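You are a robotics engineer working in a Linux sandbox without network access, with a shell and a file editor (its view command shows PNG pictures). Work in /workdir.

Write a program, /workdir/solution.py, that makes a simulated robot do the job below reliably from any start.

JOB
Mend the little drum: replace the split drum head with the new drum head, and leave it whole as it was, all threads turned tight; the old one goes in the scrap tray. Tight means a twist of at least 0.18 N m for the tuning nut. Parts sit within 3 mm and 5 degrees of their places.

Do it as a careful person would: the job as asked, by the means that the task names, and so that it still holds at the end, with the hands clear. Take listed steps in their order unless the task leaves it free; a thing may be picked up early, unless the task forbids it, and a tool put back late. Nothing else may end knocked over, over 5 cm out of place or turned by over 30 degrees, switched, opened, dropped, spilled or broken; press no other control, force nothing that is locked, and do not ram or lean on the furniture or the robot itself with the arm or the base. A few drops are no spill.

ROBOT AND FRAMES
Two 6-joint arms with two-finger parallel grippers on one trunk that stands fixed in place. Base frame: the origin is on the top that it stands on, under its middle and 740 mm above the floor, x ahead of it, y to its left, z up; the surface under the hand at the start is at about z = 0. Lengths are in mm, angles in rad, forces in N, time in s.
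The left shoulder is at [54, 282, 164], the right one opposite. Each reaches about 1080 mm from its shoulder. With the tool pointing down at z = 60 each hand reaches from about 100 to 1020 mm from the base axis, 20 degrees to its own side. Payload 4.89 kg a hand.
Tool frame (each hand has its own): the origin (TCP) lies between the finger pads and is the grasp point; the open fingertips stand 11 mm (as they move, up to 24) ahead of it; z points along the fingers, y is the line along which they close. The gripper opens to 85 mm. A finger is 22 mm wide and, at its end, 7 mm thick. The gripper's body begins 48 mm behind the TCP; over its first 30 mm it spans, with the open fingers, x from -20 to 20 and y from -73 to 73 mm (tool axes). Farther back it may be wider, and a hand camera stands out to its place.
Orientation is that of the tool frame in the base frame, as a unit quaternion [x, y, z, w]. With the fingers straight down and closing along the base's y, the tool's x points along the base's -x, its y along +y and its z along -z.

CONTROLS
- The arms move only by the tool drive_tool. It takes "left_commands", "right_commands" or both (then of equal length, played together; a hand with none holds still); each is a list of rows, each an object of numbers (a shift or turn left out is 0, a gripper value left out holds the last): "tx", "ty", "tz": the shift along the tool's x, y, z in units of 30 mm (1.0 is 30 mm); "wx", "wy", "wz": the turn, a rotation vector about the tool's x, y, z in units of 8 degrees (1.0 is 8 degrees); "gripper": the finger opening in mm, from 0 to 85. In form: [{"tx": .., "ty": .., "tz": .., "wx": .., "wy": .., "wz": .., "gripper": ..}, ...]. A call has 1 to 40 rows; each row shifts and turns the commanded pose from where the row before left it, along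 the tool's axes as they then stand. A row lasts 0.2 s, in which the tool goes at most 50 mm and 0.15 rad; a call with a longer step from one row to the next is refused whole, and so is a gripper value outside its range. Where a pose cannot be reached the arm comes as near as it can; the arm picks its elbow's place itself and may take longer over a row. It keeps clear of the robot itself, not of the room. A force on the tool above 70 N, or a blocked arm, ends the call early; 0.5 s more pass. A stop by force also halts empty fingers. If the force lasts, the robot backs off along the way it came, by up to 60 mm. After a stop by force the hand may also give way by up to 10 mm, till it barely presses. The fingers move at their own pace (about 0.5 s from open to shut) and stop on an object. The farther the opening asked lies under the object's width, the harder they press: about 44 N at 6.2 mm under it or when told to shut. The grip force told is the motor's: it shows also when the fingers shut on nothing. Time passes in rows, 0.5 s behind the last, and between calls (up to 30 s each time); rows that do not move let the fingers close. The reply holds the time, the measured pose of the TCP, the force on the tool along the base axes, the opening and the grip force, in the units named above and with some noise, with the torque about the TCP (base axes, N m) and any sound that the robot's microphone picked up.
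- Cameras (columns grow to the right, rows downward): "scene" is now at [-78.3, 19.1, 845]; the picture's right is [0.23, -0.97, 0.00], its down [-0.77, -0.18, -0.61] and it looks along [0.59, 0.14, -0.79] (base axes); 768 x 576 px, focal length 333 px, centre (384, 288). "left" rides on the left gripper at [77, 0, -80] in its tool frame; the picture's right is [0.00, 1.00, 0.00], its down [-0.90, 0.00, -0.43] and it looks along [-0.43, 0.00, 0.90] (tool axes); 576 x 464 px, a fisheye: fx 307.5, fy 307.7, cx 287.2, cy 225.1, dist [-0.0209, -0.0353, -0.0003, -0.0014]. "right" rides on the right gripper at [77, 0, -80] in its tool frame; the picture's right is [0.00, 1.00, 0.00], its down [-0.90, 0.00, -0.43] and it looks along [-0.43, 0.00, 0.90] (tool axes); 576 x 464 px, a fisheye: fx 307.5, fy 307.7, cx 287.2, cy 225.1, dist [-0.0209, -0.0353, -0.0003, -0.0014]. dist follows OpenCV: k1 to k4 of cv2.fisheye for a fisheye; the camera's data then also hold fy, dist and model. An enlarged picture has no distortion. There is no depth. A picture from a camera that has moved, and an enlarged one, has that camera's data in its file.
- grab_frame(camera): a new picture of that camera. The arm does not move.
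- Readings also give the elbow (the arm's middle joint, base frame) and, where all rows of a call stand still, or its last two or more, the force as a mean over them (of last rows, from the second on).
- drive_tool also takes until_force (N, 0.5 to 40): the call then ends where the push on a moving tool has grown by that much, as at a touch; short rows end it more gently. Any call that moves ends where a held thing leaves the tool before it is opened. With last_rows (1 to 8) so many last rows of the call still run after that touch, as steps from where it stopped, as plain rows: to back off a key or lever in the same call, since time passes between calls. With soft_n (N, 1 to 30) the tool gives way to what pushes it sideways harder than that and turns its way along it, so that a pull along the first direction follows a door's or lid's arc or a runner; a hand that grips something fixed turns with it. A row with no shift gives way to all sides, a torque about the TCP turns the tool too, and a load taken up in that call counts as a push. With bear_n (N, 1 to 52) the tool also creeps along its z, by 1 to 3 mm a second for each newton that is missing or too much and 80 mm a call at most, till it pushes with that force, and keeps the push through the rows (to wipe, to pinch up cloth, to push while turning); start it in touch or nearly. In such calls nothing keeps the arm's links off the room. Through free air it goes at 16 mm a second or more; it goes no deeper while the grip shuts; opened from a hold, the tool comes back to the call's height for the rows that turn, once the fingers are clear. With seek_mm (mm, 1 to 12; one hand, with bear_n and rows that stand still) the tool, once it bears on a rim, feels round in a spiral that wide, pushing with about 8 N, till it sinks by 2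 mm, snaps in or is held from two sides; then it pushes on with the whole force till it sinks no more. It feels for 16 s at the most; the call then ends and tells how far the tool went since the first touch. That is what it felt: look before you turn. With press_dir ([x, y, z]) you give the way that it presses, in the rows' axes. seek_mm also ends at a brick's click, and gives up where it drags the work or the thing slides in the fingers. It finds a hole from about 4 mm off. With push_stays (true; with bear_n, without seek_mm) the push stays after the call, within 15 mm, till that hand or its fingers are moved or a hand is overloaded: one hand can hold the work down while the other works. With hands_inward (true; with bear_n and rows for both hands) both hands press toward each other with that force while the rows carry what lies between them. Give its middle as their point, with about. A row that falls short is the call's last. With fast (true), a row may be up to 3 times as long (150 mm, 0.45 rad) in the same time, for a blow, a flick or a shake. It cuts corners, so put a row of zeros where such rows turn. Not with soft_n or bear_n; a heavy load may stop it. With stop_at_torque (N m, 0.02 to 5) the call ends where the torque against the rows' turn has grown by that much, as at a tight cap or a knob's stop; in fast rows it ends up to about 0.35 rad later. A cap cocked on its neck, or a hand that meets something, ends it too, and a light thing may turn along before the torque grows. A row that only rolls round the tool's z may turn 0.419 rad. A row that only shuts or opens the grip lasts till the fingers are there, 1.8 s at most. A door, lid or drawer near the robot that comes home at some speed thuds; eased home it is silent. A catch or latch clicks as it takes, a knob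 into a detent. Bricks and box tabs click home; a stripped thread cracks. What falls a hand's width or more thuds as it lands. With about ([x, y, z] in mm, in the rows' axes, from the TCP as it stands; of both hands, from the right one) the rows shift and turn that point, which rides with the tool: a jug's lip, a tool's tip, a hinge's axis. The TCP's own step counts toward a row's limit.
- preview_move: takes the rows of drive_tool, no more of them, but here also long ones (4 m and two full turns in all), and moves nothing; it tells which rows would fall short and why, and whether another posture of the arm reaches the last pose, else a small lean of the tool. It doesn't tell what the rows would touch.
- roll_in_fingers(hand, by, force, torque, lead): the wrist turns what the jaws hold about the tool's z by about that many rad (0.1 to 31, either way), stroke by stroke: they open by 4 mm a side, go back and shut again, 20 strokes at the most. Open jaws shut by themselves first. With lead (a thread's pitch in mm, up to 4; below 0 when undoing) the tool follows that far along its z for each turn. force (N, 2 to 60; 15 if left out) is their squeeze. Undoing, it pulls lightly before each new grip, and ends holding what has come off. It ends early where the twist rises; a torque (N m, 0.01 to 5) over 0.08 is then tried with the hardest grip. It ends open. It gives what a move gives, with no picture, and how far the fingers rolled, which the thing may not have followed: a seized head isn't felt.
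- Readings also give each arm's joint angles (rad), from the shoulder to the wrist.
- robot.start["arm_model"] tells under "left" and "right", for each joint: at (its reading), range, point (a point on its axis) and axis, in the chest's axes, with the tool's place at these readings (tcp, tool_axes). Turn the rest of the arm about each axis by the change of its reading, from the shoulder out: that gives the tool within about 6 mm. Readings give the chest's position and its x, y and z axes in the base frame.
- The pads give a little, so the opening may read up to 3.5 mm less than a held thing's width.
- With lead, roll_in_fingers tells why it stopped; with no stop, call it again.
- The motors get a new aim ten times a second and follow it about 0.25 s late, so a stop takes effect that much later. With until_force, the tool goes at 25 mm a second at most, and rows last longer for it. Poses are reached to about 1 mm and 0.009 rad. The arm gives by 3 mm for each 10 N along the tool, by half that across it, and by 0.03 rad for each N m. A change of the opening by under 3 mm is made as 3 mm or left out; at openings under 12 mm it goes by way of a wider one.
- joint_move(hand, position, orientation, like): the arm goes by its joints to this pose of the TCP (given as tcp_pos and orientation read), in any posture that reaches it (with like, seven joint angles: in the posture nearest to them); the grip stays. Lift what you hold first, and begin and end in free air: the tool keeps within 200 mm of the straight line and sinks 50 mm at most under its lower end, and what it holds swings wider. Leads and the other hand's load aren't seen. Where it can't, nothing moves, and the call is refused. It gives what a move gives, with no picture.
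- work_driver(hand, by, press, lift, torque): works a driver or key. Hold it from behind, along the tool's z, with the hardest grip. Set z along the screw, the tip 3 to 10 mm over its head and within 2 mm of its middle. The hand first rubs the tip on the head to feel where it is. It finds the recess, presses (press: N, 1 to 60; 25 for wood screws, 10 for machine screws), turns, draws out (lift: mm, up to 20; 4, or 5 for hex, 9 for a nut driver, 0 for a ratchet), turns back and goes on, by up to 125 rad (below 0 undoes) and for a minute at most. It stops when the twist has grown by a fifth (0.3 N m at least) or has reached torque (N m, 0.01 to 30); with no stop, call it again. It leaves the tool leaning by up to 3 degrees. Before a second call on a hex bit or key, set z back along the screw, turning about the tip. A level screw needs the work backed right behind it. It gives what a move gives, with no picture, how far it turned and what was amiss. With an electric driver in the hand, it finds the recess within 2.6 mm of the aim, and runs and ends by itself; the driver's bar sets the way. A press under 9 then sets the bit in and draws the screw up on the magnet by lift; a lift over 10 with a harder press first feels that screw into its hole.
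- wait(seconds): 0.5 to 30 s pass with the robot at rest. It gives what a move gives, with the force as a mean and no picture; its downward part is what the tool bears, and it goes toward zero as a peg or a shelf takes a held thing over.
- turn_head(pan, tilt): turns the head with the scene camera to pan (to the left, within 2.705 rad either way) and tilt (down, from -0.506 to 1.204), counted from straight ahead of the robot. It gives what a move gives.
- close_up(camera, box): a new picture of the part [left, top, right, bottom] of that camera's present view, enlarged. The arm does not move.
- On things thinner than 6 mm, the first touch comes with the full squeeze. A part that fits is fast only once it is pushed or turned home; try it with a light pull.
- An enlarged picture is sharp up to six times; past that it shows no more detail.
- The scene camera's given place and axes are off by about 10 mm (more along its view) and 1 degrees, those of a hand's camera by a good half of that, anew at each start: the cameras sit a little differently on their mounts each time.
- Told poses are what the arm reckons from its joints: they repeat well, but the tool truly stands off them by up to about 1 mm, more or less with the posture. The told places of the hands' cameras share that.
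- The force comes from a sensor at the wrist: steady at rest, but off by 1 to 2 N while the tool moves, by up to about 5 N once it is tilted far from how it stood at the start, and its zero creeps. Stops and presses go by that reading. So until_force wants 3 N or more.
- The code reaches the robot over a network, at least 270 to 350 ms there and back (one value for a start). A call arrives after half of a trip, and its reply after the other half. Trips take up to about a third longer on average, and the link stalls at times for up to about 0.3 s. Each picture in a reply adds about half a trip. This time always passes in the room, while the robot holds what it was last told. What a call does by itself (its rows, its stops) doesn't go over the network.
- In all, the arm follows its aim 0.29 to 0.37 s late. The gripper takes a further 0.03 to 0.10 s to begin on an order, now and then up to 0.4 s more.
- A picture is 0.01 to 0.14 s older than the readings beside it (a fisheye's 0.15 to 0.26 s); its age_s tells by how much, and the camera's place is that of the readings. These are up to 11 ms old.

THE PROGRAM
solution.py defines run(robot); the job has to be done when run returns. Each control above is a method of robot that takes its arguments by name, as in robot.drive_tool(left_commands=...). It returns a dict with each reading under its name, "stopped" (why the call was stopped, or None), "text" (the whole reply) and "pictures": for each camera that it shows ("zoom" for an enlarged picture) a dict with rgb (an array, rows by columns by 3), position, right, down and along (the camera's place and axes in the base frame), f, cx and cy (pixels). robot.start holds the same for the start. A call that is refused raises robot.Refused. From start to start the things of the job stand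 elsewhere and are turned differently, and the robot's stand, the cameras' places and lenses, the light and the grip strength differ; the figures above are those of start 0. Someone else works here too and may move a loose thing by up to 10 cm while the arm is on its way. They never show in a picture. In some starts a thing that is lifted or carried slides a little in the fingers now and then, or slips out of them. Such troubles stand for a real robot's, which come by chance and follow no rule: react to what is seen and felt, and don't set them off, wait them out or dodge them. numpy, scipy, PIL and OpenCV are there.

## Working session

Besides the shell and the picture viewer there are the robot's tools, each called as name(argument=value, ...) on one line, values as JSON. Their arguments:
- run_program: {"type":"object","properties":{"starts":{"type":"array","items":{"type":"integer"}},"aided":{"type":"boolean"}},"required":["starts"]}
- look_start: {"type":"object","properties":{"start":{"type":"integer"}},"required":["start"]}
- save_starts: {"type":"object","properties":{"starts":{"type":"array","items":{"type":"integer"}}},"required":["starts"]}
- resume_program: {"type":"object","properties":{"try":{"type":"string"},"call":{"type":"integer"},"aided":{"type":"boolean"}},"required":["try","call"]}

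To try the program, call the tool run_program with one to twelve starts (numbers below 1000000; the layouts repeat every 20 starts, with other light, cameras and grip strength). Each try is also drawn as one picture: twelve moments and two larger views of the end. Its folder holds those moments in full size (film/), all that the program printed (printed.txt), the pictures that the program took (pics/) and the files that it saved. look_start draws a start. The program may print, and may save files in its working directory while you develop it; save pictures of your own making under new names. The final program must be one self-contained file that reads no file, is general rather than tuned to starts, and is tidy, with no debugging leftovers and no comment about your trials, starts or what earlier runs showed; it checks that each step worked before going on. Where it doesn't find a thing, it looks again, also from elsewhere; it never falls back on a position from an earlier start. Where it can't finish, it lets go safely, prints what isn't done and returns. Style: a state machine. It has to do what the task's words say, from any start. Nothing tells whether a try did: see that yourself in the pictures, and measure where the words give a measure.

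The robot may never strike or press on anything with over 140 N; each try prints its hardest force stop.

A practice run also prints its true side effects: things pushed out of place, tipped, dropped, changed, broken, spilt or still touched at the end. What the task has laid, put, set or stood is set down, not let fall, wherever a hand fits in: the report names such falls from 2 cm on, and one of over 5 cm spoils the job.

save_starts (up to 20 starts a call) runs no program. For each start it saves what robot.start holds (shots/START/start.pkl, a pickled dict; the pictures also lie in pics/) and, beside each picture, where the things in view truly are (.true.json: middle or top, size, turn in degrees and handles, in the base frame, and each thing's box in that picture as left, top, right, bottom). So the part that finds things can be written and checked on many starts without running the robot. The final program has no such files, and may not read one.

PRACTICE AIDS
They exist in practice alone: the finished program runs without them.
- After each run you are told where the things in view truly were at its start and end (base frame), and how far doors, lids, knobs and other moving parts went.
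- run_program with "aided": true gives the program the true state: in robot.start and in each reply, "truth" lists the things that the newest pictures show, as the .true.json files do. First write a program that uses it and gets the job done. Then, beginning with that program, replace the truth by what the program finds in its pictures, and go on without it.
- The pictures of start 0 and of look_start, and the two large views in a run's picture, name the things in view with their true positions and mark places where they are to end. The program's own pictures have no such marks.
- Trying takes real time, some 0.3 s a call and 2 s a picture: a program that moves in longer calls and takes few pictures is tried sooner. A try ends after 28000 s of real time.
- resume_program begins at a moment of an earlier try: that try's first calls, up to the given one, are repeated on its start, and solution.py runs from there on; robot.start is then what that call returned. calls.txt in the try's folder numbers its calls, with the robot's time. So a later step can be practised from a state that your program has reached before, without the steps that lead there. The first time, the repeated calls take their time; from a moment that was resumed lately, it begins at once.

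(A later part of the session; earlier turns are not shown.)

```bash
cd /workdir && cat p_nut.py
```

```text
# ---------------------------------------------------------------- handling the tuning nuts

def nearest_yaws(yaw=0.0, count=12):
    """Yaws all round, the nearest to this one first."""
    return [yaw + k * 2 * math.pi / count for k in sorted(range(1 - count // 2, count // 2 + 1), key=abs)]


def wrist_yaw(place, yaw):
    """The same direction as `yaw`, counted so that the left wrist is within its range at this place."""
    middle = arm_heading('left', place)
    return middle + np.clip(wrap(yaw - middle), -WRIST_RANGE - 0.1, WRIST_RANGE + 0.1)


def finger_grip(tips, yaw, pitch, width):
    """The pose in which the fingertips, shut on this width, end at this point."""
    tool = pitched(tips, wrist_yaw(tips, yaw), pitch)
    return tool - pose(tool_axes(tool)[:, 2] * fingertip(width))


def barrel_grips(end):
    """Grips on the barrel of a nut that stands on its head, pitched so that tipping the hand lays it down."""
    return [finger_grip(end - UP * 12, yaw, TIPPED + math.radians(85), 2 * BARREL_RADIUS) for yaw in nearest_yaws()]


def head_grip(end, axis):
    """The grip on the head of a lying nut, pitched so that tipping the hand stands it up."""
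    yaw, pitch = math.atan2(-axis[1], -axis[0]), TIPPED + math.acos(axis[2])
    head = end + axis * (NUT_LENGTH - 5)
    return finger_grip(head + tool_axes(pitched(head, yaw, pitch))[:, 2] * 6, yaw, pitch, 2 * NUT_RADIUS)


def resting_height(axis):
    """Height of the barrel's end when a nut with this axis touches the table."""
    rims = ((0.0, BARREL_RADIUS), (NUT_BARREL, NUT_RADIUS), (NUT_LENGTH, NUT_RADIUS))
    return max(radius * math.hypot(axis[0], axis[1]) - along * axis[2] for along, radius in rims)


class NutHand:
    """What the left hand does with a nut."""

    def __init__(self, scout):
        self.scout, self.arms, self.room = scout, scout.arms, scout.room
        self.carrying, self.origin = False, None
        self.last_seen = np.array(WORK_AREA)

    def has_nut(self):
        return 22.0 < self.arms.width('left') < 29.0

    def has_room(self, tool, least):
        return self.room.clearance('left', tool, NUT_WIDE, sheer=True) > least

    def come_down(self, tools, opening, handled=(), above=24.0):
        """Takes the first of these poses that is clear, and feels down to it from above with the jaws open."""
        clear = [(self.room.clearance('left', tool, opening, handled), tool) for tool in tools]
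        tools = [tool for gap, tool in sorted(clear, key=lambda pair: -min(pair[0], 8.0)) if gap > -4]
        over, tool = self.scout.travel([[tool + lift(above), tool] for tool in tools], opening)
        self.arms.settle({'left': over})
        if self.arms.move('left', tool, step=5, until_force=5):
            raise Setback('the fingers met something on their way to the nut')
        return tool

    def leave(self, height=45.0):
        if self.carrying:
            self.carrying, self.last_seen = False, self.arms.pose('left')[:2]
        self.arms.grip('left', NUT_WIDE)
        self.arms.move('left', self.arms.pose('left') + lift(height))

    def sweep(self, stud):
        """The yaws between which the hand makes its strokes over this stud."""
        yaws = arm_heading('left', stud) + np.linspace(-WRIST_RANGE, WRIST_RANGE, 29)
        tools = [pose(at(stud, NUT_TOP + OVER_NUT), yaw) for yaw in yaws]
        labels, count = ndimage.label([self.room.clearance('left', tool, NUT_LOOSE, ['drum']) > 3 for tool in tools])
        free = yaws[labels == np.bincount(labels)[1:].argmax() + 1] if count else yaws[:1]
        if free[-1] - free[0] < 1.4:
            raise Setback('the hand has no room to turn at the nut')
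        spare = max(free[-1] - free[0] - STROKE, 0) / 2
        return free[0] + spare, free[-1] - spare

    def regrip(self, stud, height, yaw):
        """Opens the jaws round the nut and rolls them to this yaw; gives the rows that centre and shut them again."""
        self.arms.drive({'left': [{'gripper': NUT_LOOSE}] + roll_rows(self.arms.pose('left')[3] - yaw)})
        return [row_between(self.arms.pose('left'), pose(at(stud, height), yaw)), {}, {'gripper': NUT_SHUT}]

    def screw_rows(self, angle, step=ROLL_STEP):
        """Rows that turn the nut (above 0: in) and follow its thread."""
        return roll_rows(angle / 2, step) + [{'tz': float(angle / 2 / math.pi * PITCH / 30)}] + roll_rows(angle / 2, step)

    def pulls_off(self):
        """Pulls lightly; a nut that is on its thread holds, and the hand goes back."""
        before = self.arms.pose('left')
        self.arms.move('left', before + lift(6), step=2, until_force=3.5)
        if self.arms.pose('left')[2] > before[2] + 3:
            return True
        self.arms.move('left', before + lift(0.3))
        return False

    def draw_off(self, stud):
        """Lifts a nut that is off its thread clear of the stud, twisting it where it binds."""
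        yaw = self.arms.pose('left')[3]
        inward = math.copysign(0.4, arm_heading('left', stud) - yaw)
        for k in range(4):
            if not self.arms.move('left', pose(at(stud, NUT_TOP + OVER_NUT + 24), yaw + k * inward), step=2, until_force=5):
                return
        self.carrying = False
        raise Setback('the nut binds on its stud')

    def unscrew(self, stud):
        """Ends with the nut in the hand, above its stud."""
        low, high = self.sweep(stud)
        height, turned, self.last_seen = NUT_TOP + OVER_NUT, 0.0, stud[:2]
        self.come_down([pose(at(stud, height), low)], NUT_LOOSE + 5, ['drum'])
        self.arms.grip('left', NUT_SHUT)
        while self.has_nut() and turned < 75:
            rows = self.regrip(stud, height, low) if turned else []
            stopped = self.arms.drive({'left': rows + self.screw_rows(low - high)})
            if stopped:
                raise Setback('the hand was stopped at the nut: ' + stopped)
            turned += high - low
            height += (high - low) / 2 / math.pi * PITCH
            if turned > 39 and self.has_nut() and self.pulls_off():
                self.draw_off(self.arms.pose('left'))
                self.carrying, self.origin = True, None
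                return
        raise Setback('the nut does not come off in the fingers')

    def start_on(self, stud):
        """Puts the held nut on this stud and turns it till its thread has caught; gives how far it has turned, and where."""
        low, high = self.sweep(stud)
        over = pose(at(stud, NUT_TOP + OVER_NUT + 22), high)
        self.scout.travel([[over]])
        for _ in range(3):
            if not self.has_nut():
                raise Setback('the nut has slipped out of the fingers')
            self.arms.settle({'left': over})
            if not self.arms.move('left', over + lift(-22), step=2, until_force=10):
                raise Setback('the nut found no stud')
            if self.arms.pose('left')[2] > NUT_TOP + OVER_NUT + 9.5:
                self.arms.do('drive_tool', left_commands=[{}] * 3, bear_n=5, seek_mm=5)
            self.arms.drive({'left': self.screw_rows(high - low)}, stop_at_torque=0.2)
            tool = self.arms.pose('left')
            if self.has_nut() and not self.pulls_off():
                self.carrying = False
                return high - tool[3], tool[:3]
            self.draw_off(tool)
            self.arms.drive({'left': roll_rows(self.arms.pose('left')[3] - high)})
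        raise Setback('the nut does not catch its thread')

    def run_down(self, stud, angle):
        """Turns the nut that the hand is on further in, by this angle or till it bears."""
        low, high = self.sweep(stud)
        while angle > 0.5:
            stroke = min(angle, high - low)
            height = NUT_TOP + OVER_NUT + 0.7 + angle / 2 / math.pi * PITCH
            self.arms.drive({'left': self.regrip(stud, height, low + stroke)})
            if not self.has_nut():
                raise Setback('the fingers have lost the nut on its stud')
            if self.arms.drive({'left': self.screw_rows(stroke)}, stop_at_torque=0.12):
                break
            angle -= stroke

    def tighten(self, stud):
        """Turns the nut by one stroke at the most; gives the twist that it then takes, and how far it went."""
        low, high = self.sweep(stud)
        self.come_down([pose(at(stud, NUT_TOP + OVER_NUT + 0.5), high)], NUT_LOOSE + 5, ['drum'])
        unloaded = self.arms.moment('left')[2]
        self.arms.grip('left', NUT_SHUT - 3)
        if not self.has_nut():
            raise Setback('the fingers find no nut to tighten')
        twist = 0.0
        if self.arms.drive({'left': roll_rows(high - low - 0.7, 0.15)}, stop_at_torque=0.15):
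            last = max(low, self.arms.pose('left')[3] - 1.7)
            for _ in range(int((self.arms.pose('left')[3] - last) / 0.08)):
                self.arms.drive({'left': roll_rows(0.08)})
                twist = max(twist, self.arms.moment('left')[2] - unloaded)
                if twist >= TIGHT:
                    break
        turned = high - self.arms.pose('left')[3]
        self.leave()
        return twist, turned

    def set_down(self, places):
        """Stands the held nut upright at the first of these places that the hand can get to; gives the place."""
        tools = [pose(at(place, NUT_LENGTH + OVER_NUT), yaw) for place in places for yaw in nearest_yaws(count=4)]
        return self.put(tool for tool in tools if self.has_room(tool, 10))[:2]

    def put(self, tools):
        """Lowers the held nut toward the first of these poses that can be had, till it touches, and lets go."""
        _, tool = self.scout.travel([tool + lift(14), tool] for tool in tools)
        if self.arms.width('left') < 11 or not self.arms.move('left', tool + lift(-8), step=3, until_force=3.5):
            self.leave()
            raise Setback('the nut has slipped out of the fingers')
        self.leave()
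        return tool

    def pick(self, end, axis, handled):
        """Takes an upright nut by its head, and lifts it."""
        top = end + axis * (NUT_LENGTH + OVER_NUT)
        self.come_down([pose(top, wrist_yaw(top, yaw)) for yaw in nearest_yaws()], NUT_WIDE, handled)
        self.arms.grip('left', NUT_SHUT)
        if not self.has_nut():
            raise Setback('the fingers closed on no nut')
        self.carrying, self.origin = True, None

    def take(self, tools, opening, thickness, handled):
        """Shuts the jaws on something this thick or more, in one of these poses; gives the pose."""
        self.come_down(tools, opening, handled, above=34.0)
        self.arms.grip('left', thickness - 6.5)
        if self.arms.width('left') < thickness - 3.5:
            raise Setback('the fingers closed on no nut')
        self.carrying, self.origin = True, self.arms.pose('left')
        return self.origin

    def tip_over(self, end, axis, handled, places):
        """Brings a nut a step nearer to upright: from its head onto its side, or from its side onto its barrel."""
        if axis[2] < -0.9:
            tool = self.take(barrel_grips(end), NUT_LOOSE + 5, 2 * BARREL_RADIUS, handled)
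        else:
            tool = self.take([head_grip(end, axis)], NUT_LOOSE + 5, 2 * NUT_RADIUS, handled)
        held, along = (end - tool[:3]) @ tool_axes(tool), axis @ tool_axes(tool)
        self.arms.move('left', tool + lift(60))

        def endings():
            for place, aside in itertools.product(places, (1.6, -1.6, 2.1, -2.1, 2.6, -2.6, 1.2, -1.2, 0.5, -0.5)):
                final = pitched(np.zeros(3), arm_heading('left', place) + aside, TIPPED)
                way = tool_axes(final) @ along
                rest = at(place - way * NUT_BARREL, resting_height(way))
                final[:3] = rest - tool_axes(final) @ held
                if self.has_room(final, 2) and (way[2] > 0.9 or self.has_room(head_grip(rest, way), 8)):
                    yield final

        tool = self.put(endings())
        self.last_seen = (tool[:3] + tool_axes(tool) @ (held + along * NUT_BARREL))[:2]

    def move_aside(self, place, axis, handled, places):
        """Takes a nut that lies in a tight spot by any grip that is clear, and lays it down in the open."""
        along = math.atan2(axis[1], axis[0])
        yaws = sorted(nearest_yaws(along, 16), key=lambda yaw: abs(math.sin(2 * (yaw - along))))
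        grips = [finger_grip(place + heading(yaw) * 9 * pitch + UP * 7, yaw, pitch, 2 * NUT_RADIUS)
                 for pitch in (0.0, 0.55, -0.8) for yaw in yaws]
        tool = self.take(grips, NUT_LOOSE + 7, 2 * BARREL_RADIUS, handled)
        out = max((tool + pose(15 * heading(yaw) + 2 * UP) for yaw in yaws),
                  key=lambda one: self.room.clearance('left', one, NUT_LOOSE))
        self.arms.move('left', out, out + lift(40), step=8, until_force=12)
        pitch = tool[4:] @ np.cross(heading(tool[3]), UP)[:2]
        ends = [pitched(at(spot, tool[2] - place[2]), wrist_yaw(spot, yaw), pitch)
                for spot in places for yaw in nearest_yaws(tool[3], 6)]
        self.put(one for one in ends if self.has_room(one, 2))
```

```bash
cd /workdir && cat p_cam.py p_see.py
```

```text
import itertools
import math
from collections import Counter, namedtuple
from contextlib import suppress

import cv2
import numpy as np
from scipy import ndimage
from scipy.linalg import null_space
from scipy.optimize import least_squares
from scipy.spatial.transform import Rotation

UP = np.array([0.0, 0.0, 1.0])


def turn(vector):
    return Rotation.from_rotvec(vector).as_matrix()


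def heading(angle):
    return np.array([math.cos(angle), math.sin(angle), 0.0])


def wrap(angle, period=2 * math.pi):
    return (angle + period / 2) % period - period / 2


def at(xy, z):
    return np.array([xy[0], xy[1], z], float)


class View:
    """A picture with its camera. `mount` is the camera's misplacement (shift, turn) in the axes of `carrier`."""

    def __init__(self, picture, carrier=np.eye(3), mount=np.zeros(6)):
        self.rgb = np.asarray(picture['rgb'], np.float32)
        self.told_place = np.array(picture['position'], float)
        self.told_axes = np.array([picture[k] for k in ('right', 'down', 'along')], float).T
        self.focal = np.array([picture['f'], picture.get('fy', picture['f'])])
        self.centre = np.array([picture['cx'], picture['cy']])
        self.dist = np.array(picture['dist']) if picture.get('model') == 'fisheye' else None
        self.carrier = carrier
        self.set_mount(mount)

    def set_mount(self, mount):
        self.place = self.told_place + self.carrier @ mount[:3]
        self.axes = turn(self.carrier @ mount[3:]) @ self.told_axes

    def project(self, points):
        q = (np.asarray(points, float) - self.place) @ self.axes
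        if self.dist is None:
            return q[..., :2] / np.maximum(q[..., 2:], 1e-6) * self.focal + self.centre
        side = np.maximum(np.hypot(q[..., 0], q[..., 1]), 1e-9)
        angle = np.minimum(np.arctan2(side, q[..., 2]), 1.4)
        bent = angle * (1 + sum(k * angle ** (2 * i + 2) for i, k in enumerate(self.dist)))
        return q[..., :2] * (bent / side)[..., None] * self.focal + self.centre

    def on_plane(self, pixel, z):
        q = (np.asarray(pixel, float) - self.centre) / self.focal
        if self.dist is None:
            ray = np.append(q, 1.0)
        else:
            bent = angle = max(np.linalg.norm(q), 1e-9)
            for _ in range(12):
                angle = bent / (1 + sum(k * angle ** (2 * i + 2) for i, k in enumerate(self.dist)))
            ray = np.append(q / bent * math.sin(angle), math.cos(angle))
        ray = self.axes @ ray
        return self.place + ray * (z - self.place[2]) / ray[2]

    def sample(self, points):
        """Colours at these points of the room, and whether each is in the picture."""
        px = (self.project(points) - 0.5).astype(np.float32)
        flat = px.reshape(-1, px.shape[-2], 2)
        colours = cv2.remap(self.rgb, flat[..., 0], flat[..., 1], cv2.INTER_LINEAR, borderMode=cv2.BORDER_REPLICATE)
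        height, width = self.rgb.shape[:2]
        inside = (px[..., 0] > 1) & (px[..., 0] < width - 2) & (px[..., 1] > 1) & (px[..., 1] < height - 2)
        return colours.reshape(px.shape[:-1] + (3,)), inside

    def plan(self, middle, z, reach, step):
        """The level plane at height z as seen from straight above: its points, their colours, which are seen."""
        ticks = np.arange(-reach, reach + step / 2, step)
        x, y = np.meshgrid(middle[0] + ticks, middle[1] + ticks, indexing='ij')
        points = np.stack([x, y, np.full_like(x, z)], -1)
        return (points,) + self.sample(points)


# ---------------------------------------------------------------- finding things in pictures

def logs(colours):
    return np.log(np.maximum(colours, 0) + 6.0)


def yellowness(colours):
    c = logs(colours)
    return 2 * c[..., 1] - c[..., 0] - c[..., 2]


def ring_mean(image, inner, outer, step):
    n = int(math.ceil(outer / step))
    radius = np.hypot(*np.mgrid[-n:n + 1, -n:n + 1]) * step
    kernel = ((radius >= inner) & (radius <= outer)).astype(np.float32)
    return cv2.filter2D(image.astype(np.float32), -1, kernel / kernel.sum(), borderType=cv2.BORDER_REPLICATE)


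def peaks(score, least, apart, most):
    """Indices of the highest local maxima."""
    tops = np.argwhere((score >= ndimage.maximum_filter(score, apart)) & (score > least))
    return [tuple(i) for i in sorted(tops.tolist(), key=lambda i: -score[tuple(i)])[:most]]


def hole_middle(view, guess, radius):
    """Middle of a small dark round hole in a level face, from its edge."""
    middle = np.array(guess, float)
    spokes = np.array([heading(a) for a in np.linspace(0, 2 * math.pi, 32, endpoint=False)])
    radii = np.linspace(radius - 2.0, radius + 2.0, 41)
    for _ in range(3):
        colours, _ = view.sample(middle + spokes[:, None] * radii[:, None])
        rise = ndimage.gaussian_filter1d(colours[..., :2].sum(-1), 3, axis=1, order=1, mode='nearest')
        edge = radii[rise.argmax(1)]
        fit = least_squares(lambda q: spokes[:, :2] @ q[:2] + q[2] - edge, [0, 0, radius], loss='cauchy', f_scale=0.2)
        middle[:2] += fit.x[:2]
    return middle, fit.x[2]


def find_nuts(view, around, z, reach):
    """Upright nuts (a brass disc with a dark hole) whose tops are at about height z, the clearest first."""
    step = 0.7
    points, colours, seen = view.plan(around, z, reach, step)
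    brass, light = yellowness(colours), logs(colours)[..., :2].mean(-1)
    disc = np.minimum(ring_mean(brass, 4.5, 8, step), ring_mean(brass, 8, 11, step) + 0.1)
    brassy = disc - ring_mean(brass, 17, 22, step)
    holed = ring_mean(light, 4.5, 8, step) - ring_mean(light, 0, 2.4, step)
    score = np.clip(brassy, 0, 0.8) * np.clip(holed, 0, 1.5) * (ring_mean(seen, 0, 8, step) > 0.99)
    score[(brassy < 0.25) | (holed < 0.25) | (disc < 0.3)] = 0
    found = []
    for index in peaks(score, 0.1, 25, 8):
        middle, radius = hole_middle(view, points[index], NUT_HOLE)
        if abs(radius - NUT_HOLE) < 0.9:
            found.append(middle)
    return found


def stud_places(drum, z):
    """drum is (x, y, direction of the first stud)."""
    return np.array([at(drum, z) + STUD_CIRCLE * heading(drum[2] + k * THIRD) for k in range(3)])


def tints(colours):
    """Red over green, green over blue, and brightness, as logarithms."""
    c = logs(colours)
    return np.stack([c[..., 0] - c[..., 1], c[..., 1] - c[..., 2], c[..., 1]], -1)


def table_tint(view):
    """The wood's tint in this picture, which tells the camera's cast and exposure."""
    found = tints(view.rgb[::4, ::4]).reshape(-1, 3)
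    wooden = (found[:, 0] > 0.24) & (found[:, 0] < 0.75) & (found[:, 1] > 0.2) & (found[:, 1] < 1.0) & (found[:, 2] > 3.2)
    return np.median(found[wooden] if wooden.mean() > 0.01 else found, 0)


def likeness(view, colours, thing):
    """From 0 to 1, how much these colours are like those of the thing."""
    off = (tints(cv2.GaussianBlur(colours, (0, 0), 0.8)) - table_tint(view) - TINTS[thing]) / (0.16, 0.16, 0.55)
    return np.exp(-0.5 * (off ** 4).sum(-1))


def find_skin(view, thing, z):
    """Rough middle of a drum skin at height z, or None. The split one has a dark gash, the new one has none."""
    step = 3.0
    points, colours, seen = view.plan(WORK_AREA, z, 560, step)
    skin = likeness(view, colours, thing) * seen
    light = tints(colours)[..., 2]
    score = ring_mean(skin, 35, 72, step) - 1.5 * ring_mean(skin, 92, 110, step)
    for index in peaks(score, 0.5, 31, 4):
        radius = np.linalg.norm(points - points[index], axis=-1)
        gash = np.median(light[radius < 70]) - np.percentile(light[radius < 35], 3)
        if (gash > 0.5) == (thing == 'split head') and seen[radius < 105].all() and base_distance(points[index]) > 170:
            disc = (skin > 0.5) & (radius < 92)
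            return points[disc].mean(0)
    return None


def find_tray(view):
    """Middle and turn of the dark square tray, or None."""
    step = 3.0
    points, colours, seen = view.plan(WORK_AREA, TRAY_TOP * 0.8, 600, step)
    off = tints(cv2.GaussianBlur(colours, (0, 0), 0.8)) - table_tint(view)
    grey = (off[..., 0] < -0.25) & (off[..., 0] > -0.6) & (off[..., 2] < 0.45) & seen
    grey = ndimage.binary_opening(ndimage.binary_fill_holes(ndimage.binary_closing(grey, iterations=2)), iterations=5)
    labels, count = ndimage.label(grey)
    for label in range(1, count + 1):
        cells = points[labels == label][:, :2].astype(np.float32)
        middle, sides, degrees = cv2.minAreaRect(cells)
        if max(abs(side / 2 - TRAY_HALF) for side in sides) < 14 and len(cells) * step ** 2 > 0.88 * sides[0] * sides[1]:
            return np.array([*middle, wrap(math.radians(degrees), math.pi / 2)])
    return None


def find_circle(view, around, z, edge, reach):
    """Rough middle of a level round edge at height z near `around`, or None."""
    radius, change = edge
    step = 1.5
    points, colours, seen = view.plan(around, z, reach + radius + 6, step)
    slopes = np.gradient(cv2.GaussianBlur(tints(colours) @ change, (0, 0), 1.0))
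    firm = seen / np.sqrt(slopes[0] ** 2 + slopes[1] ** 2 + 0.025 ** 2)
    n = int(radius / step) + 3
    outward = np.mgrid[-n:n + 1, -n:n + 1] * step
    ring = np.abs(np.hypot(*outward) - radius) < 1.2
    score = sum(cv2.filter2D(slope * firm, -1, ring * along / radius / ring.sum(), borderType=cv2.BORDER_CONSTANT)
                for slope, along in zip(slopes, outward))
    score[np.linalg.norm(points - at(around, z), axis=-1) > reach] = 0
    best = np.unravel_index(score.argmax(), score.shape)
    return points[best] if score[best] > 0.33 else None


def fit_circle(view, guess, edge):
    """Middle of a level round edge, with the height that its size in the picture tells, or None."""
    radius, change = edge
    middle = np.array(guess, float)
    spokes = np.array([heading(a) for a in np.linspace(0, 2 * math.pi, 180, endpoint=False)])
    for span in (7.0, 3.0, 1.5):
        radii = np.arange(radius - span - 1, radius + span + 1, 0.1)
        colours, seen = view.sample(middle + spokes[:, None] * radii[:, None])
        rise = ndimage.gaussian_filter1d(tints(colours) @ change, 5, axis=1, order=1, mode='nearest')
        found, used = radii[rise.argmax(1)], seen.all(1)
        if used.mean() < 0.6:
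            return None
        fit = least_squares(lambda q: (spokes[:, :2] @ q[:2] + q[2] - found)[used], [0, 0, np.median(found)],
                            loss='cauchy', f_scale=span / 6)
        middle = view.place + (middle + at(fit.x, 0) - view.place) * radius / fit.x[2]
    return middle if (np.abs(fit.fun) < 0.6).sum() > 0.55 * len(spokes) else None


def bar_angles(view, middle, z, bars):
    """Directions of the three bars at height z around `middle`, each with how clearly (0 to 1) its sides show."""
    inner, outer, half = bars
    count = 600
    angles = np.arange(3 * count) * THIRD / count
    out = np.stack([np.cos(angles), np.sin(angles), 0 * angles], -1)[:, None]
    along, across = at(middle, z) + out * np.linspace(inner, outer, 12)[:, None], np.cross(UP, out)
    sides = []
    for side in (-1, 1):
        within, beyond = (tints(view.sample(along + across * side * (half + shift))[0]) for shift in (-0.9, 0.9))
        change = np.linalg.norm((beyond - within) * (2.0, 1.0, 0.7), axis=-1)
        sides.append((change / np.hypot(change, 0.5)).mean(1))
    score = ndimage.gaussian_filter1d(np.sqrt(sides[0] * sides[1]), 1.5, mode='wrap')
    first = score.reshape(3, count).sum(0).argmax()
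    found = []
    for k in range(3):
        near = first + k * count + np.arange(-10, 11)
        clear = score[near % len(score)]
        weight = np.maximum(clear - 0.7 * clear.max(), 0) + 1e-9
        found.append((weight @ near / weight.sum() * THIRD / count, clear.max()))
    return found


def bars_turn(view, middle, z, bars):
    """Direction of the bar that points most nearly ahead, or None if fewer than two bars show."""
    clear = [angle - k * THIRD for k, (angle, shown) in enumerate(bar_angles(view, middle, z, bars)) if shown > 0.45]
    return wrap(np.median(clear), THIRD) if len(clear) >= 2 else None


def brass_spots(view, around, z):
    """Places at height z that may hold a nut in any position, the nearest to `around` first; far ones must be clearer."""
    step = 2.0
    points, colours, seen = view.plan(WORK_AREA, z, 720, step)
    off = tints(colours) - table_tint(view)
    brass = off[..., 1] - np.maximum(off[..., 0], 0)
    score = ring_mean(brass, 0, 9, step) - np.maximum(ring_mean(brass, 22, 30, step), 0)
    away = np.linalg.norm(points - at(around, z), axis=-1)
    clear = [index for index in peaks(score * (ring_mean(seen, 0, 15, step) > 0.99), 0.27, 13, 60)
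             if score[index] > 0.27 + min(away[index], 120) / 1000]
    return [points[index] for index in sorted(clear, key=lambda index: away[index])]


def resting_nuts(xy, floor):
    """The ways a nut can rest at this place: middle of its barrel's end, and its axis from there to its head.

    On its side it lies level or with its barrel down; the slope taken here is half way between."""
    yield at(xy, floor), UP
    yield at(xy, floor + NUT_LENGTH), -UP
    for angle in np.arange(0, 2 * math.pi, math.pi / 36):
        axis = heading(angle) * math.cos(0.16) + UP * math.sin(0.16)
        yield at(at(xy, 0) - axis * NUT_BARREL, floor + 9.7), axis


def nut_pose(view, spot, floor):
    """Barrel end and axis of the loose nut at about `spot`, by matching its outline and its hole; or None."""
    step, reach, half = 0.4, 40.0, 65
    level = floor + NUT_LENGTH / 2
    points, colours, _ = view.plan(spot, level, reach, step)
    shades = tints(cv2.GaussianBlur(colours, (0, 0), 1.2))
    off = shades - np.median(shades.reshape(-1, 3), 0)
    brass = ndimage.binary_opening((off[..., 1] > 0.4) | (off[..., 2] > 0.7) & (off[..., 0] < -0.15), iterations=2)
    labels, _ = ndimage.label(ndimage.binary_fill_holes(ndimage.binary_closing(brass, iterations=3)))
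    central = labels[np.linalg.norm(points - at(spot, level), axis=-1) < 14]
    if not central.any():
        return None
    brass = labels == np.bincount(central[central > 0]).argmax()
    dark = np.clip(np.median(shades[brass][:, 2]) - shades[..., 2], 0, 1) * brass
    circle = np.array([heading(a)[:2] for a in np.linspace(0, 2 * math.pi, 24, endpoint=False)])

    def drawn(end, axis, *parts):
        canvas = np.zeros((2 * half + 1, 2 * half + 1), np.float32)
        for radius, stations in parts:
            rims = np.vstack([end + axis * s + radius * circle @ null_space([axis]).T for s in stations])
            rims = view.place + (rims - view.place) * (level - view.place[2]) / (rims[:, 2:] - view.place[2])
            cells = np.round(((rims[:, :2] - spot[:2]) / step + half)[:, ::-1] * 16).astype(np.int32)
            cv2.fillConvexPoly(canvas, cv2.convexHull(cells), 1.0, shift=4)
        return canvas

    matches = []
    for end, axis in resting_nuts(spot, floor):
        outline = drawn(end, axis, (BARREL_RADIUS, (0, NUT_BARREL)), (NUT_RADIUS, (NUT_BARREL, NUT_LENGTH)))
        hole = drawn(end, axis, (NUT_HOLE, (NUT_LENGTH if axis @ (view.place - end) > 0 else 0,)))
        shared = cv2.matchTemplate(brass.astype(np.float32), outline, cv2.TM_CCORR)
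        overlap = shared / (outline.sum() + brass.sum() - shared)
        score = overlap + 4 * cv2.matchTemplate((dark - 0.3).astype(np.float32), hole, cv2.TM_CCORR) / outline.sum()
        i, j = np.unravel_index(score.argmax(), score.shape)
        matches.append((score[i, j], overlap[i, j], end + points[i + half, j + half] - at(spot, level), axis))
    _, overlap, end, axis = max(matches, key=lambda match: match[0])
    if overlap < 0.7:
        return None
    if abs(axis[2]) > 0.9:
        end[:2] = hole_middle(view, at(end, floor + NUT_LENGTH), NUT_HOLE)[0][:2]
    return end, axis
```

```bash
cd /workdir && cat p_move.py p_room.py p_hand.py
```

```text
# ---------------------------------------------------------------- moving the arms

def pose(place, yaw=0.0, lean=(0.0, 0.0)):
    """A tool pose: place, yaw about the vertical (0: hand camera toward the robot), and a lean as a level rotation vector."""
    return np.array([place[0], place[1], place[2], yaw, lean[0], lean[1]], float)


def lift(height):
    """What to add to a pose to raise it."""
    return pose(UP * height)


def pitched(place, yaw, pitch):
    """A pose with the fingers tipped about their closing line; above 0 they point away from the camera's side."""
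    return pose(place, yaw, pitch * np.cross(heading(yaw), UP))


def tool_axes(tool):
    return turn([tool[4], tool[5], 0.0]) @ turn(UP * tool[3]) @ np.diag([-1.0, 1.0, -1.0])


def row_between(first, second):
    axes = tool_axes(first)
    shift = axes.T @ (second[:3] - first[:3]) / 30.0
    twist = Rotation.from_matrix(axes.T @ tool_axes(second)).as_rotvec() / math.radians(8)
    return dict(zip(('tx', 'ty', 'tz', 'wx', 'wy', 'wz'), map(float, [*shift, *twist])))


def roll_rows(angle, step=ROLL_STEP):
    """Rows that only roll the tool; above 0 is clockwise from above, which screws in."""
    count = max(1, math.ceil(abs(angle) / step))
    return [{'wz': float(angle / count / math.radians(8))} for _ in range(count)]


def rows_along(aims, ways, step, bend):
    """Rows that lead the hands in step from `aims` through `ways`, each a dict of one pose a hand."""
    rows = {hand: [] for hand in ways[0]}
    for way in ways:
        gaps = {hand: way[hand] - aims[hand] for hand in rows}
        count = max(math.ceil(max(np.linalg.norm(gap[:3]) / step, np.linalg.norm(gap[3:]) / bend, 1))
                    for gap in gaps.values())
        for hand, gap in gaps.items():
            rows[hand] += [row_between(aims[hand] + gap * i / count, aims[hand] + gap * (i + 1) / count)
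                           for i in range(count)]
        aims = way
    return rows


class Arms:
    """The robot's controls, with the newest readings and the poses last aimed at."""

    def __init__(self, robot):
        self.robot = robot
        self.state = robot.start
        self.aims = {hand: self.pose(hand) for hand in HANDS}

    def do(self, control, **arguments):
        reply = getattr(self.robot, control)(**arguments)
        if 'left_tcp_pos' in reply:
            self.state = reply
        return reply

    def pose(self, hand):
        axes = Rotation.from_quat(self.state[hand + '_orientation']).as_matrix()
        across = np.cross(-UP, axes[:, 2])
        lean = across / max(np.linalg.norm(across), 1e-9) * math.acos(np.clip(-axes[2, 2], -1, 1))
        upright = turn(-lean) @ axes
        joints = self.state[hand + '_joint angles']
        roughly = (joints[-1] - joints[0]) * (1 if hand == 'left' else -1)
        yaw = roughly + wrap(math.atan2(-upright[1, 0], -upright[0, 0]) - roughly)
        return pose(self.state[hand + '_tcp_pos'], yaw, lean)

    def width(self, hand):
        return self.state[hand + '_width']

    def force(self, hand):
        return np.array(self.state[hand + '_contact_force'], float)

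    def moment(self, hand):
        return np.array(self.state[hand + '_moment'], float)

    def drive(self, rows, **options):
        """Plays these rows (a list for each hand); tells why they were stopped, if they were."""
        for first in range(0, max(map(len, rows.values())), 40):
            part = {hand + '_commands': commands[first:first + 40] for hand, commands in rows.items()}
            stopped = self.do('drive_tool', **part, **options)['stopped']
            if stopped:
                return stopped
        return None

    def follow(self, ways, grip=None, step=STRIDE, bend=0.14, afresh=True, **options):
        """Leads the hands through `ways`: from where they are, or (to keep a squeeze) from where they were aimed."""
        if afresh:
            self.aims = {hand: self.pose(hand) for hand in HANDS}
        rows = rows_along(self.aims, ways, step, bend)
        if grip is not None:
            for commands in rows.values():
                commands[0]['gripper'] = float(grip)
        self.aims.update(ways[-1])
        return self.drive(rows, **options)

    def move(self, hand, *poses, **options):
        return self.follow([{hand: tool} for tool in poses], **options)

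    def settle(self, way, within=0.5):
        """Corrects what is left of a move in free air; tells how far the hands still are from their poses."""
        for tries_left in (2, 1, 0):
            miss = max(np.linalg.norm((self.pose(hand) - tool) * [1, 1, 1, 40, 60, 60]) for hand, tool in way.items())
            if miss < within or not tries_left:
                return miss
            self.follow([way])

    def grip(self, hand, opening):
        return self.drive({hand: [{'gripper': float(opening)}, {}]})

    def reaches(self, ways):
        """Whether the arms can pass through these ways from where they are."""
        rows = rows_along({hand: self.pose(hand) for hand in HANDS}, ways, 400.0, 1.0)
        try:
            reply = self.robot.preview_move(**{hand + '_commands': commands for hand, commands in rows.items()})
        except self.robot.Refused:
            return False
        return 'fall short' not in reply['text']


# ---------------------------------------------------------------- what stands on the table

def arm_heading(hand, wrist):
    """Direction of the upright plane in which the arm lies when its wrist is here."""
    way = np.subtract(wrist[:2], ARM_BASES[hand])
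    offset = math.asin(min(134 / np.linalg.norm(way), 1))
    return math.atan2(way[1], way[0]) + (offset if hand == 'left' else -offset)


def fingertip(opening):
    """How far the fingertips stand ahead of the TCP."""
    return 24.6 - 13.6 * (opening / 85) ** 2


def arm_balls(hand, tool, opening):
    """Balls (middles, radii) that cover the fingers (four), the rest of the hand (seven), and the wrist."""
    half = opening / 2
    own = np.array([(0, half + 4, 10, 12), (0, -half - 4, 10, 12), (0, half + 12, -14, 16), (0, -half - 12, -14, 16),
                    (0, 48, -48, 20), (0, -48, -48, 20), (0, 0, -75, 38), (0, 0, -115, 48), (0, 0, -165, 48),
                    (85, 0, -92, 28), (-42, 0, -110, 20), (0, 0, -242, 66)], float)
    axes = tool_axes(tool)
    middles = tool[:3] + own[:, :3] @ axes.T
    outward = 1 if hand == 'left' else -1
    across = np.cross(UP, heading(arm_heading(hand, middles[-1])))
    back = np.cross(across, axes[:, 2])
    bend = middles[-1] + 100 * back / max(np.linalg.norm(back), 1e-6)
    return np.vstack([middles, bend, bend + outward * 127 * across]), np.append(own[:, 3], (62, 62))


def shoulder_line(hand, tool):
    """Level places along the axis of the shoulder, which overhangs the table on the arm's inner side."""
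    inward = np.cross(heading(arm_heading(hand, tool[:3] - 242 * tool_axes(tool)[:, 2])), UP)[:2]
    return ARM_BASES[hand] + np.outer((0, 60, 120, 170), inward if hand == 'left' else -inward)


class Room:
    """Known things as upright posts with rounded corners; all else that hides the table as a wall.

    For work beside it the wall is taken to lean back; where there is a choice, it is taken to be sheer."""

    STEP, REACH, SLOPE, KERB, TALLEST, NARROW = 5.0, 700.0, math.radians(70), 60.0, 280.0, 30.0

    def __init__(self):
        self.things = {'robot': [post((12, 0), 58, 105, corner=40), post((-65, 0), 35, 900)]
                       + [post(base, 95, 240) for base in ARM_BASES.values()]}
        self.open_by = np.full((2, 2), 1000.0)

    def map_table(self, views):
        """Notes how far each place lies from anything not known, from where these views show bare wood."""
        bare = False
        for view in views:
            points, colours, seen = view.plan(WORK_AREA, 0.0, self.REACH, self.STEP)
            off = tints(cv2.GaussianBlur(colours, (0, 0), 0.8)) - table_tint(view)
            wood = seen & (np.abs(off[..., 0]) < 0.19) & (np.abs(off[..., 1]) < 0.45) & (np.abs(off[..., 2]) < 0.9)
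            bare = bare | ndimage.binary_opening(wood, iterations=2)
        for posts in self.things.values():
            for one in posts:
                bare |= beside(one, points) < 15
        labels, _ = ndimage.label(self.depth_in(~ndimage.binary_opening(~bare, iterations=1)) > self.NARROW)
        self.open_by = self.depth_in(self.depth_in(labels == np.bincount(labels[labels > 0]).argmax()) >= -self.NARROW)

    def depth_in(self, region):
        """How far within a region of the map each cell lies; below 0 outside it."""
        return self.STEP * (ndimage.distance_transform_edt(region) - ndimage.distance_transform_edt(~region))

    def unknown_by(self, points):
        cells = (points[..., :2].reshape(-1, 2) - WORK_AREA + self.REACH) / self.STEP
        return ndimage.map_coordinates(self.open_by, cells.T, order=1, mode='nearest').reshape(points.shape[:-1])

    def gap(self, points, skip=(), sheer=False):
        """Distance from these points to the nearest thing, the table left out."""
        level, z = self.unknown_by(points), points[..., 2]
        leaning = level * math.sin(self.SLOPE) + (z - self.KERB) * math.cos(self.SLOPE)
        gaps = [np.maximum(level, z - self.TALLEST if sheer else leaning)]
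        for name, posts in self.things.items():
            for one in posts if name not in skip else ():
                side, above = beside(one, points), z - one[-1]
                gaps.append(np.hypot(np.maximum(side, 0), np.maximum(above, 0)) + np.minimum(np.maximum(side, above), 0))
        return np.min(gaps, 0)

    def clearance(self, hand, tool, opening, handled=(), sheer=False):
        """How far the arm stays off everything in this pose; the fingers may touch the handled things and the table."""
        middles, radii = arm_balls(hand, tool, opening)
        fingers, body, wrist = np.split(middles, (4, 11))
        gaps = self.gap(fingers, handled, sheer), np.minimum(self.gap(body, (), sheer), body[:, 2]), self.gap(wrist)
        return (np.concatenate(gaps) - radii).min()

    def places(self, step=20.0):
        x, y = np.meshgrid(np.arange(140, 660, step), np.arange(-520, 680, step), indexing='ij')
        return np.stack([x, y, 0 * x], -1).reshape(-1, 3)


def post(xy, half, top, corner=None, yaw=0.0):
    return np.array([xy[0], xy[1], yaw, half, half if corner is None else corner, top], float)


def beside(one, points):
    """Level distance of points from a post's side; below 0 within it."""
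    _, _, yaw, half, corner, _ = one
    out = np.abs((points[..., :2] - one[:2]) @ turn(UP * yaw)[:2, :2]) - (half - corner)
    return np.linalg.norm(np.maximum(out, 0), axis=-1) + np.minimum(out.max(-1), 0) - corner


def base_distance(points, hands=HANDS):
    """Level distance from the nearest of these arms' bases."""
    return np.min([np.linalg.norm(points[..., :2] - ARM_BASES[hand], axis=-1) for hand in hands], 0)


# ---------------------------------------------------------------- the left hand: getting about and looking

class Scout:
    """Takes the left hand and its camera about the table."""

    def __init__(self, arms, room):
        self.arms, self.room = arms, room
        self.mount = np.zeros(6)
        self.lens = self.frame()
        self.lens.place = self.lens.carrier.T @ (self.lens.place - arms.pose('left')[:3])
        self.lens.axes = self.lens.carrier.T @ self.lens.axes

    def frame(self):
        picture = self.arms.do('grab_frame', camera='left')['pictures']['left']
        return View(picture, tool_axes(self.arms.pose('left')), self.mount)

    def close_up(self, middle, reach):
        """An enlarged picture of what lies within reach of this point."""
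        tool = self.arms.pose('left')
        rim = np.array([middle + reach * heading(k * math.pi / 6) for k in range(12)])
        pixels = self.lens.project((rim - tool[:3]) @ tool_axes(tool))
        size = np.array(self.lens.rgb.shape[1::-1])
        box = [*np.clip(pixels.min(0), 0, size - 40), *np.clip(pixels.max(0), 40, size)]
        picture = self.arms.do('close_up', camera='left', box=[int(edge) for edge in box])['pictures']['zoom']
        return View(picture, tool_axes(tool), self.mount)

    def is_clear(self, way, opening):
        return all(self.room.clearance('left', tool, opening, sheer=True) > 5
                   for first, last in zip(way, way[1:]) for tool in np.linspace(first, last, 15))

    def route(self, tools, opening):
        """A clear way up, across and then through these poses that the arm can follow, or None."""
        here, goal = self.arms.pose('left'), tools[0]
        for level in (200.0, 310.0, 390.0):
            first, last = here + lift(max(level - here[2], 0)), goal + lift(max(level - goal[2], 0))
            detour = pose(at(WORK_AREA, level + 60), (first[3] + last[3]) / 2)
            ways = [way for way in ([first, last], [first, detour, last]) if self.is_clear(way, opening)]
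            if ways:
                return next((way + [goal] for way in ways if self.arms.reaches([{'left': tool} for tool in way + tools])), None)
        return None

    def travel(self, choices, opening=None):
        """Goes to the first pose of the first choice (a list of poses) that can be done, and returns that choice."""
        for tools in choices:
            way = self.route(tools, opening or self.arms.width('left'))
            if way:
                stopped = self.arms.move('left', *way, grip=opening)
                if stopped:
                    raise Setback('the left hand was stopped on its way: ' + stopped)
                return tools
        raise NoWay('the left hand has no way to where it is needed')

    def hover(self, middle, height=283.0, ahead=37.0, yaw=0.0):
        """Brings the camera this high over a point, with the TCP `ahead` beyond it, or else as near as it gets."""
        tools = [pose(middle + UP * (height + more - CAMERA_UP) + ahead * heading(yaw + aside), yaw + aside)
                 for more in (0, 90, 200) for aside in (0.0, -0.9, 0.9, -1.8, 1.8)]
        toward = arm_heading('left', middle)
        tools += [pose(middle + UP * (height - CAMERA_UP) - back * heading(toward), toward) for back in (40, 110, 180)]
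        self.travel([[tool] for tool in tools if self.room.clearance('left', tool, 85, sheer=True) > 5], 85.0)

    def look(self, middle, reach, **stance):
        self.hover(middle, **stance)
        return self.close_up(middle, reach)

    def tour(self, near):
        """Wide pictures of the table: from over this place first, then from all over."""
        stands = sorted(LOOKOUTS, key=lambda stand: np.linalg.norm(np.subtract(stand, near[:2])))
        for stand in [np.clip(near[:2], (280, -250), (520, 450))] + stands:
            with suppress(NoWay):
                self.hover(at(stand, 0), height=450.0, ahead=CAMERA_BACK)
                yield self.frame()

    def look_about(self, near):
        """A close picture of this place, then those of a tour."""
        with suppress(NoWay):
            yield self.look(at(near, 14), 150.0)
        yield from self.tour(near)

    def locate(self, name, near, z, edge, bars=None):
        """Middle of a round edge at height z; with bars (their height, their shape), also the direction of the first."""
        guess, tour = at(near, z), self.tour(near)
        for attempt in range(9):
            view = self.look(guess, 135.0, yaw=(0.0, 0.0, -1.2, 1.2)[attempt % 4])
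            rough = find_circle(view, guess, z, edge, 110.0)
            middle = None if rough is None else fit_circle(view, rough, edge)
            if middle is not None and np.linalg.norm((middle - guess)[:2]) < 20:
                angle = bars_turn(view, middle, *bars) if bars else 0.0
                if angle is not None:
                    return middle, angle, view
            elif rough is not None:
                guess = rough
            else:
                rough = find_circle(next(tour, view), near, z, edge, 170.0)
                guess = guess if rough is None else rough
        raise Setback(f'the {name} is not to be seen')

    def calibrate(self, drum):
        """Finds how the camera sits on the hand from the nuts on the drum; gives the drum's pose and wide pictures."""
        middle, sightings, frames = at(drum, NUT_TOP), [], []
        for yaw, height, ahead in ((0, 380, 20), (1.5, 283, 37), (0, 200, 60), (-1.5, 283, 37)):
            view = self.look(middle, 140.0, yaw=yaw, height=height, ahead=ahead)
            frames.append(self.frame())
            nuts = [nut for nut in find_nuts(view, middle, NUT_TOP, 150.0)
                    if abs(np.linalg.norm(nut - middle) - STUD_CIRCLE) < 40]
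            sightings += [(view, nut, view.project(nut)) for nut in nuts]
            if len(nuts) == 3:
                middle = np.mean(nuts, 0)
        if len(sightings) < 9:
            raise Setback('the nuts on the drum are not to be seen')
        angle = np.angle(sum(complex(*(nut - middle)[:2]) ** 3 for _, nut, _ in sightings)) / 3

        def misses(q):
            studs, out = stud_places(q[6:], NUT_TOP), []
            for seen_in, _, pixel in sightings:
                seen_in.set_mount(q[:6])
                off = seen_in.on_plane(pixel, NUT_TOP) - studs
                out += list(off[np.linalg.norm(off, axis=1).argmin(), :2])
            return np.append(out, q[:6] / (80, 80, 80, 0.1, 0.1, 0.1))

        fit = least_squares(misses, [*self.mount, *middle[:2], angle], x_scale=[1] * 3 + [0.003] * 3 + [1, 1, 0.01],
                            loss='soft_l1', f_scale=0.3)
        if np.percentile(np.abs(fit.fun), 85) > 0.6:
            raise Setback('the pictures of the drum do not agree')
        self.mount = fit.x[:6]
        for frame in frames:
            frame.set_mount(self.mount)
        return fit.x[6:], frames
```

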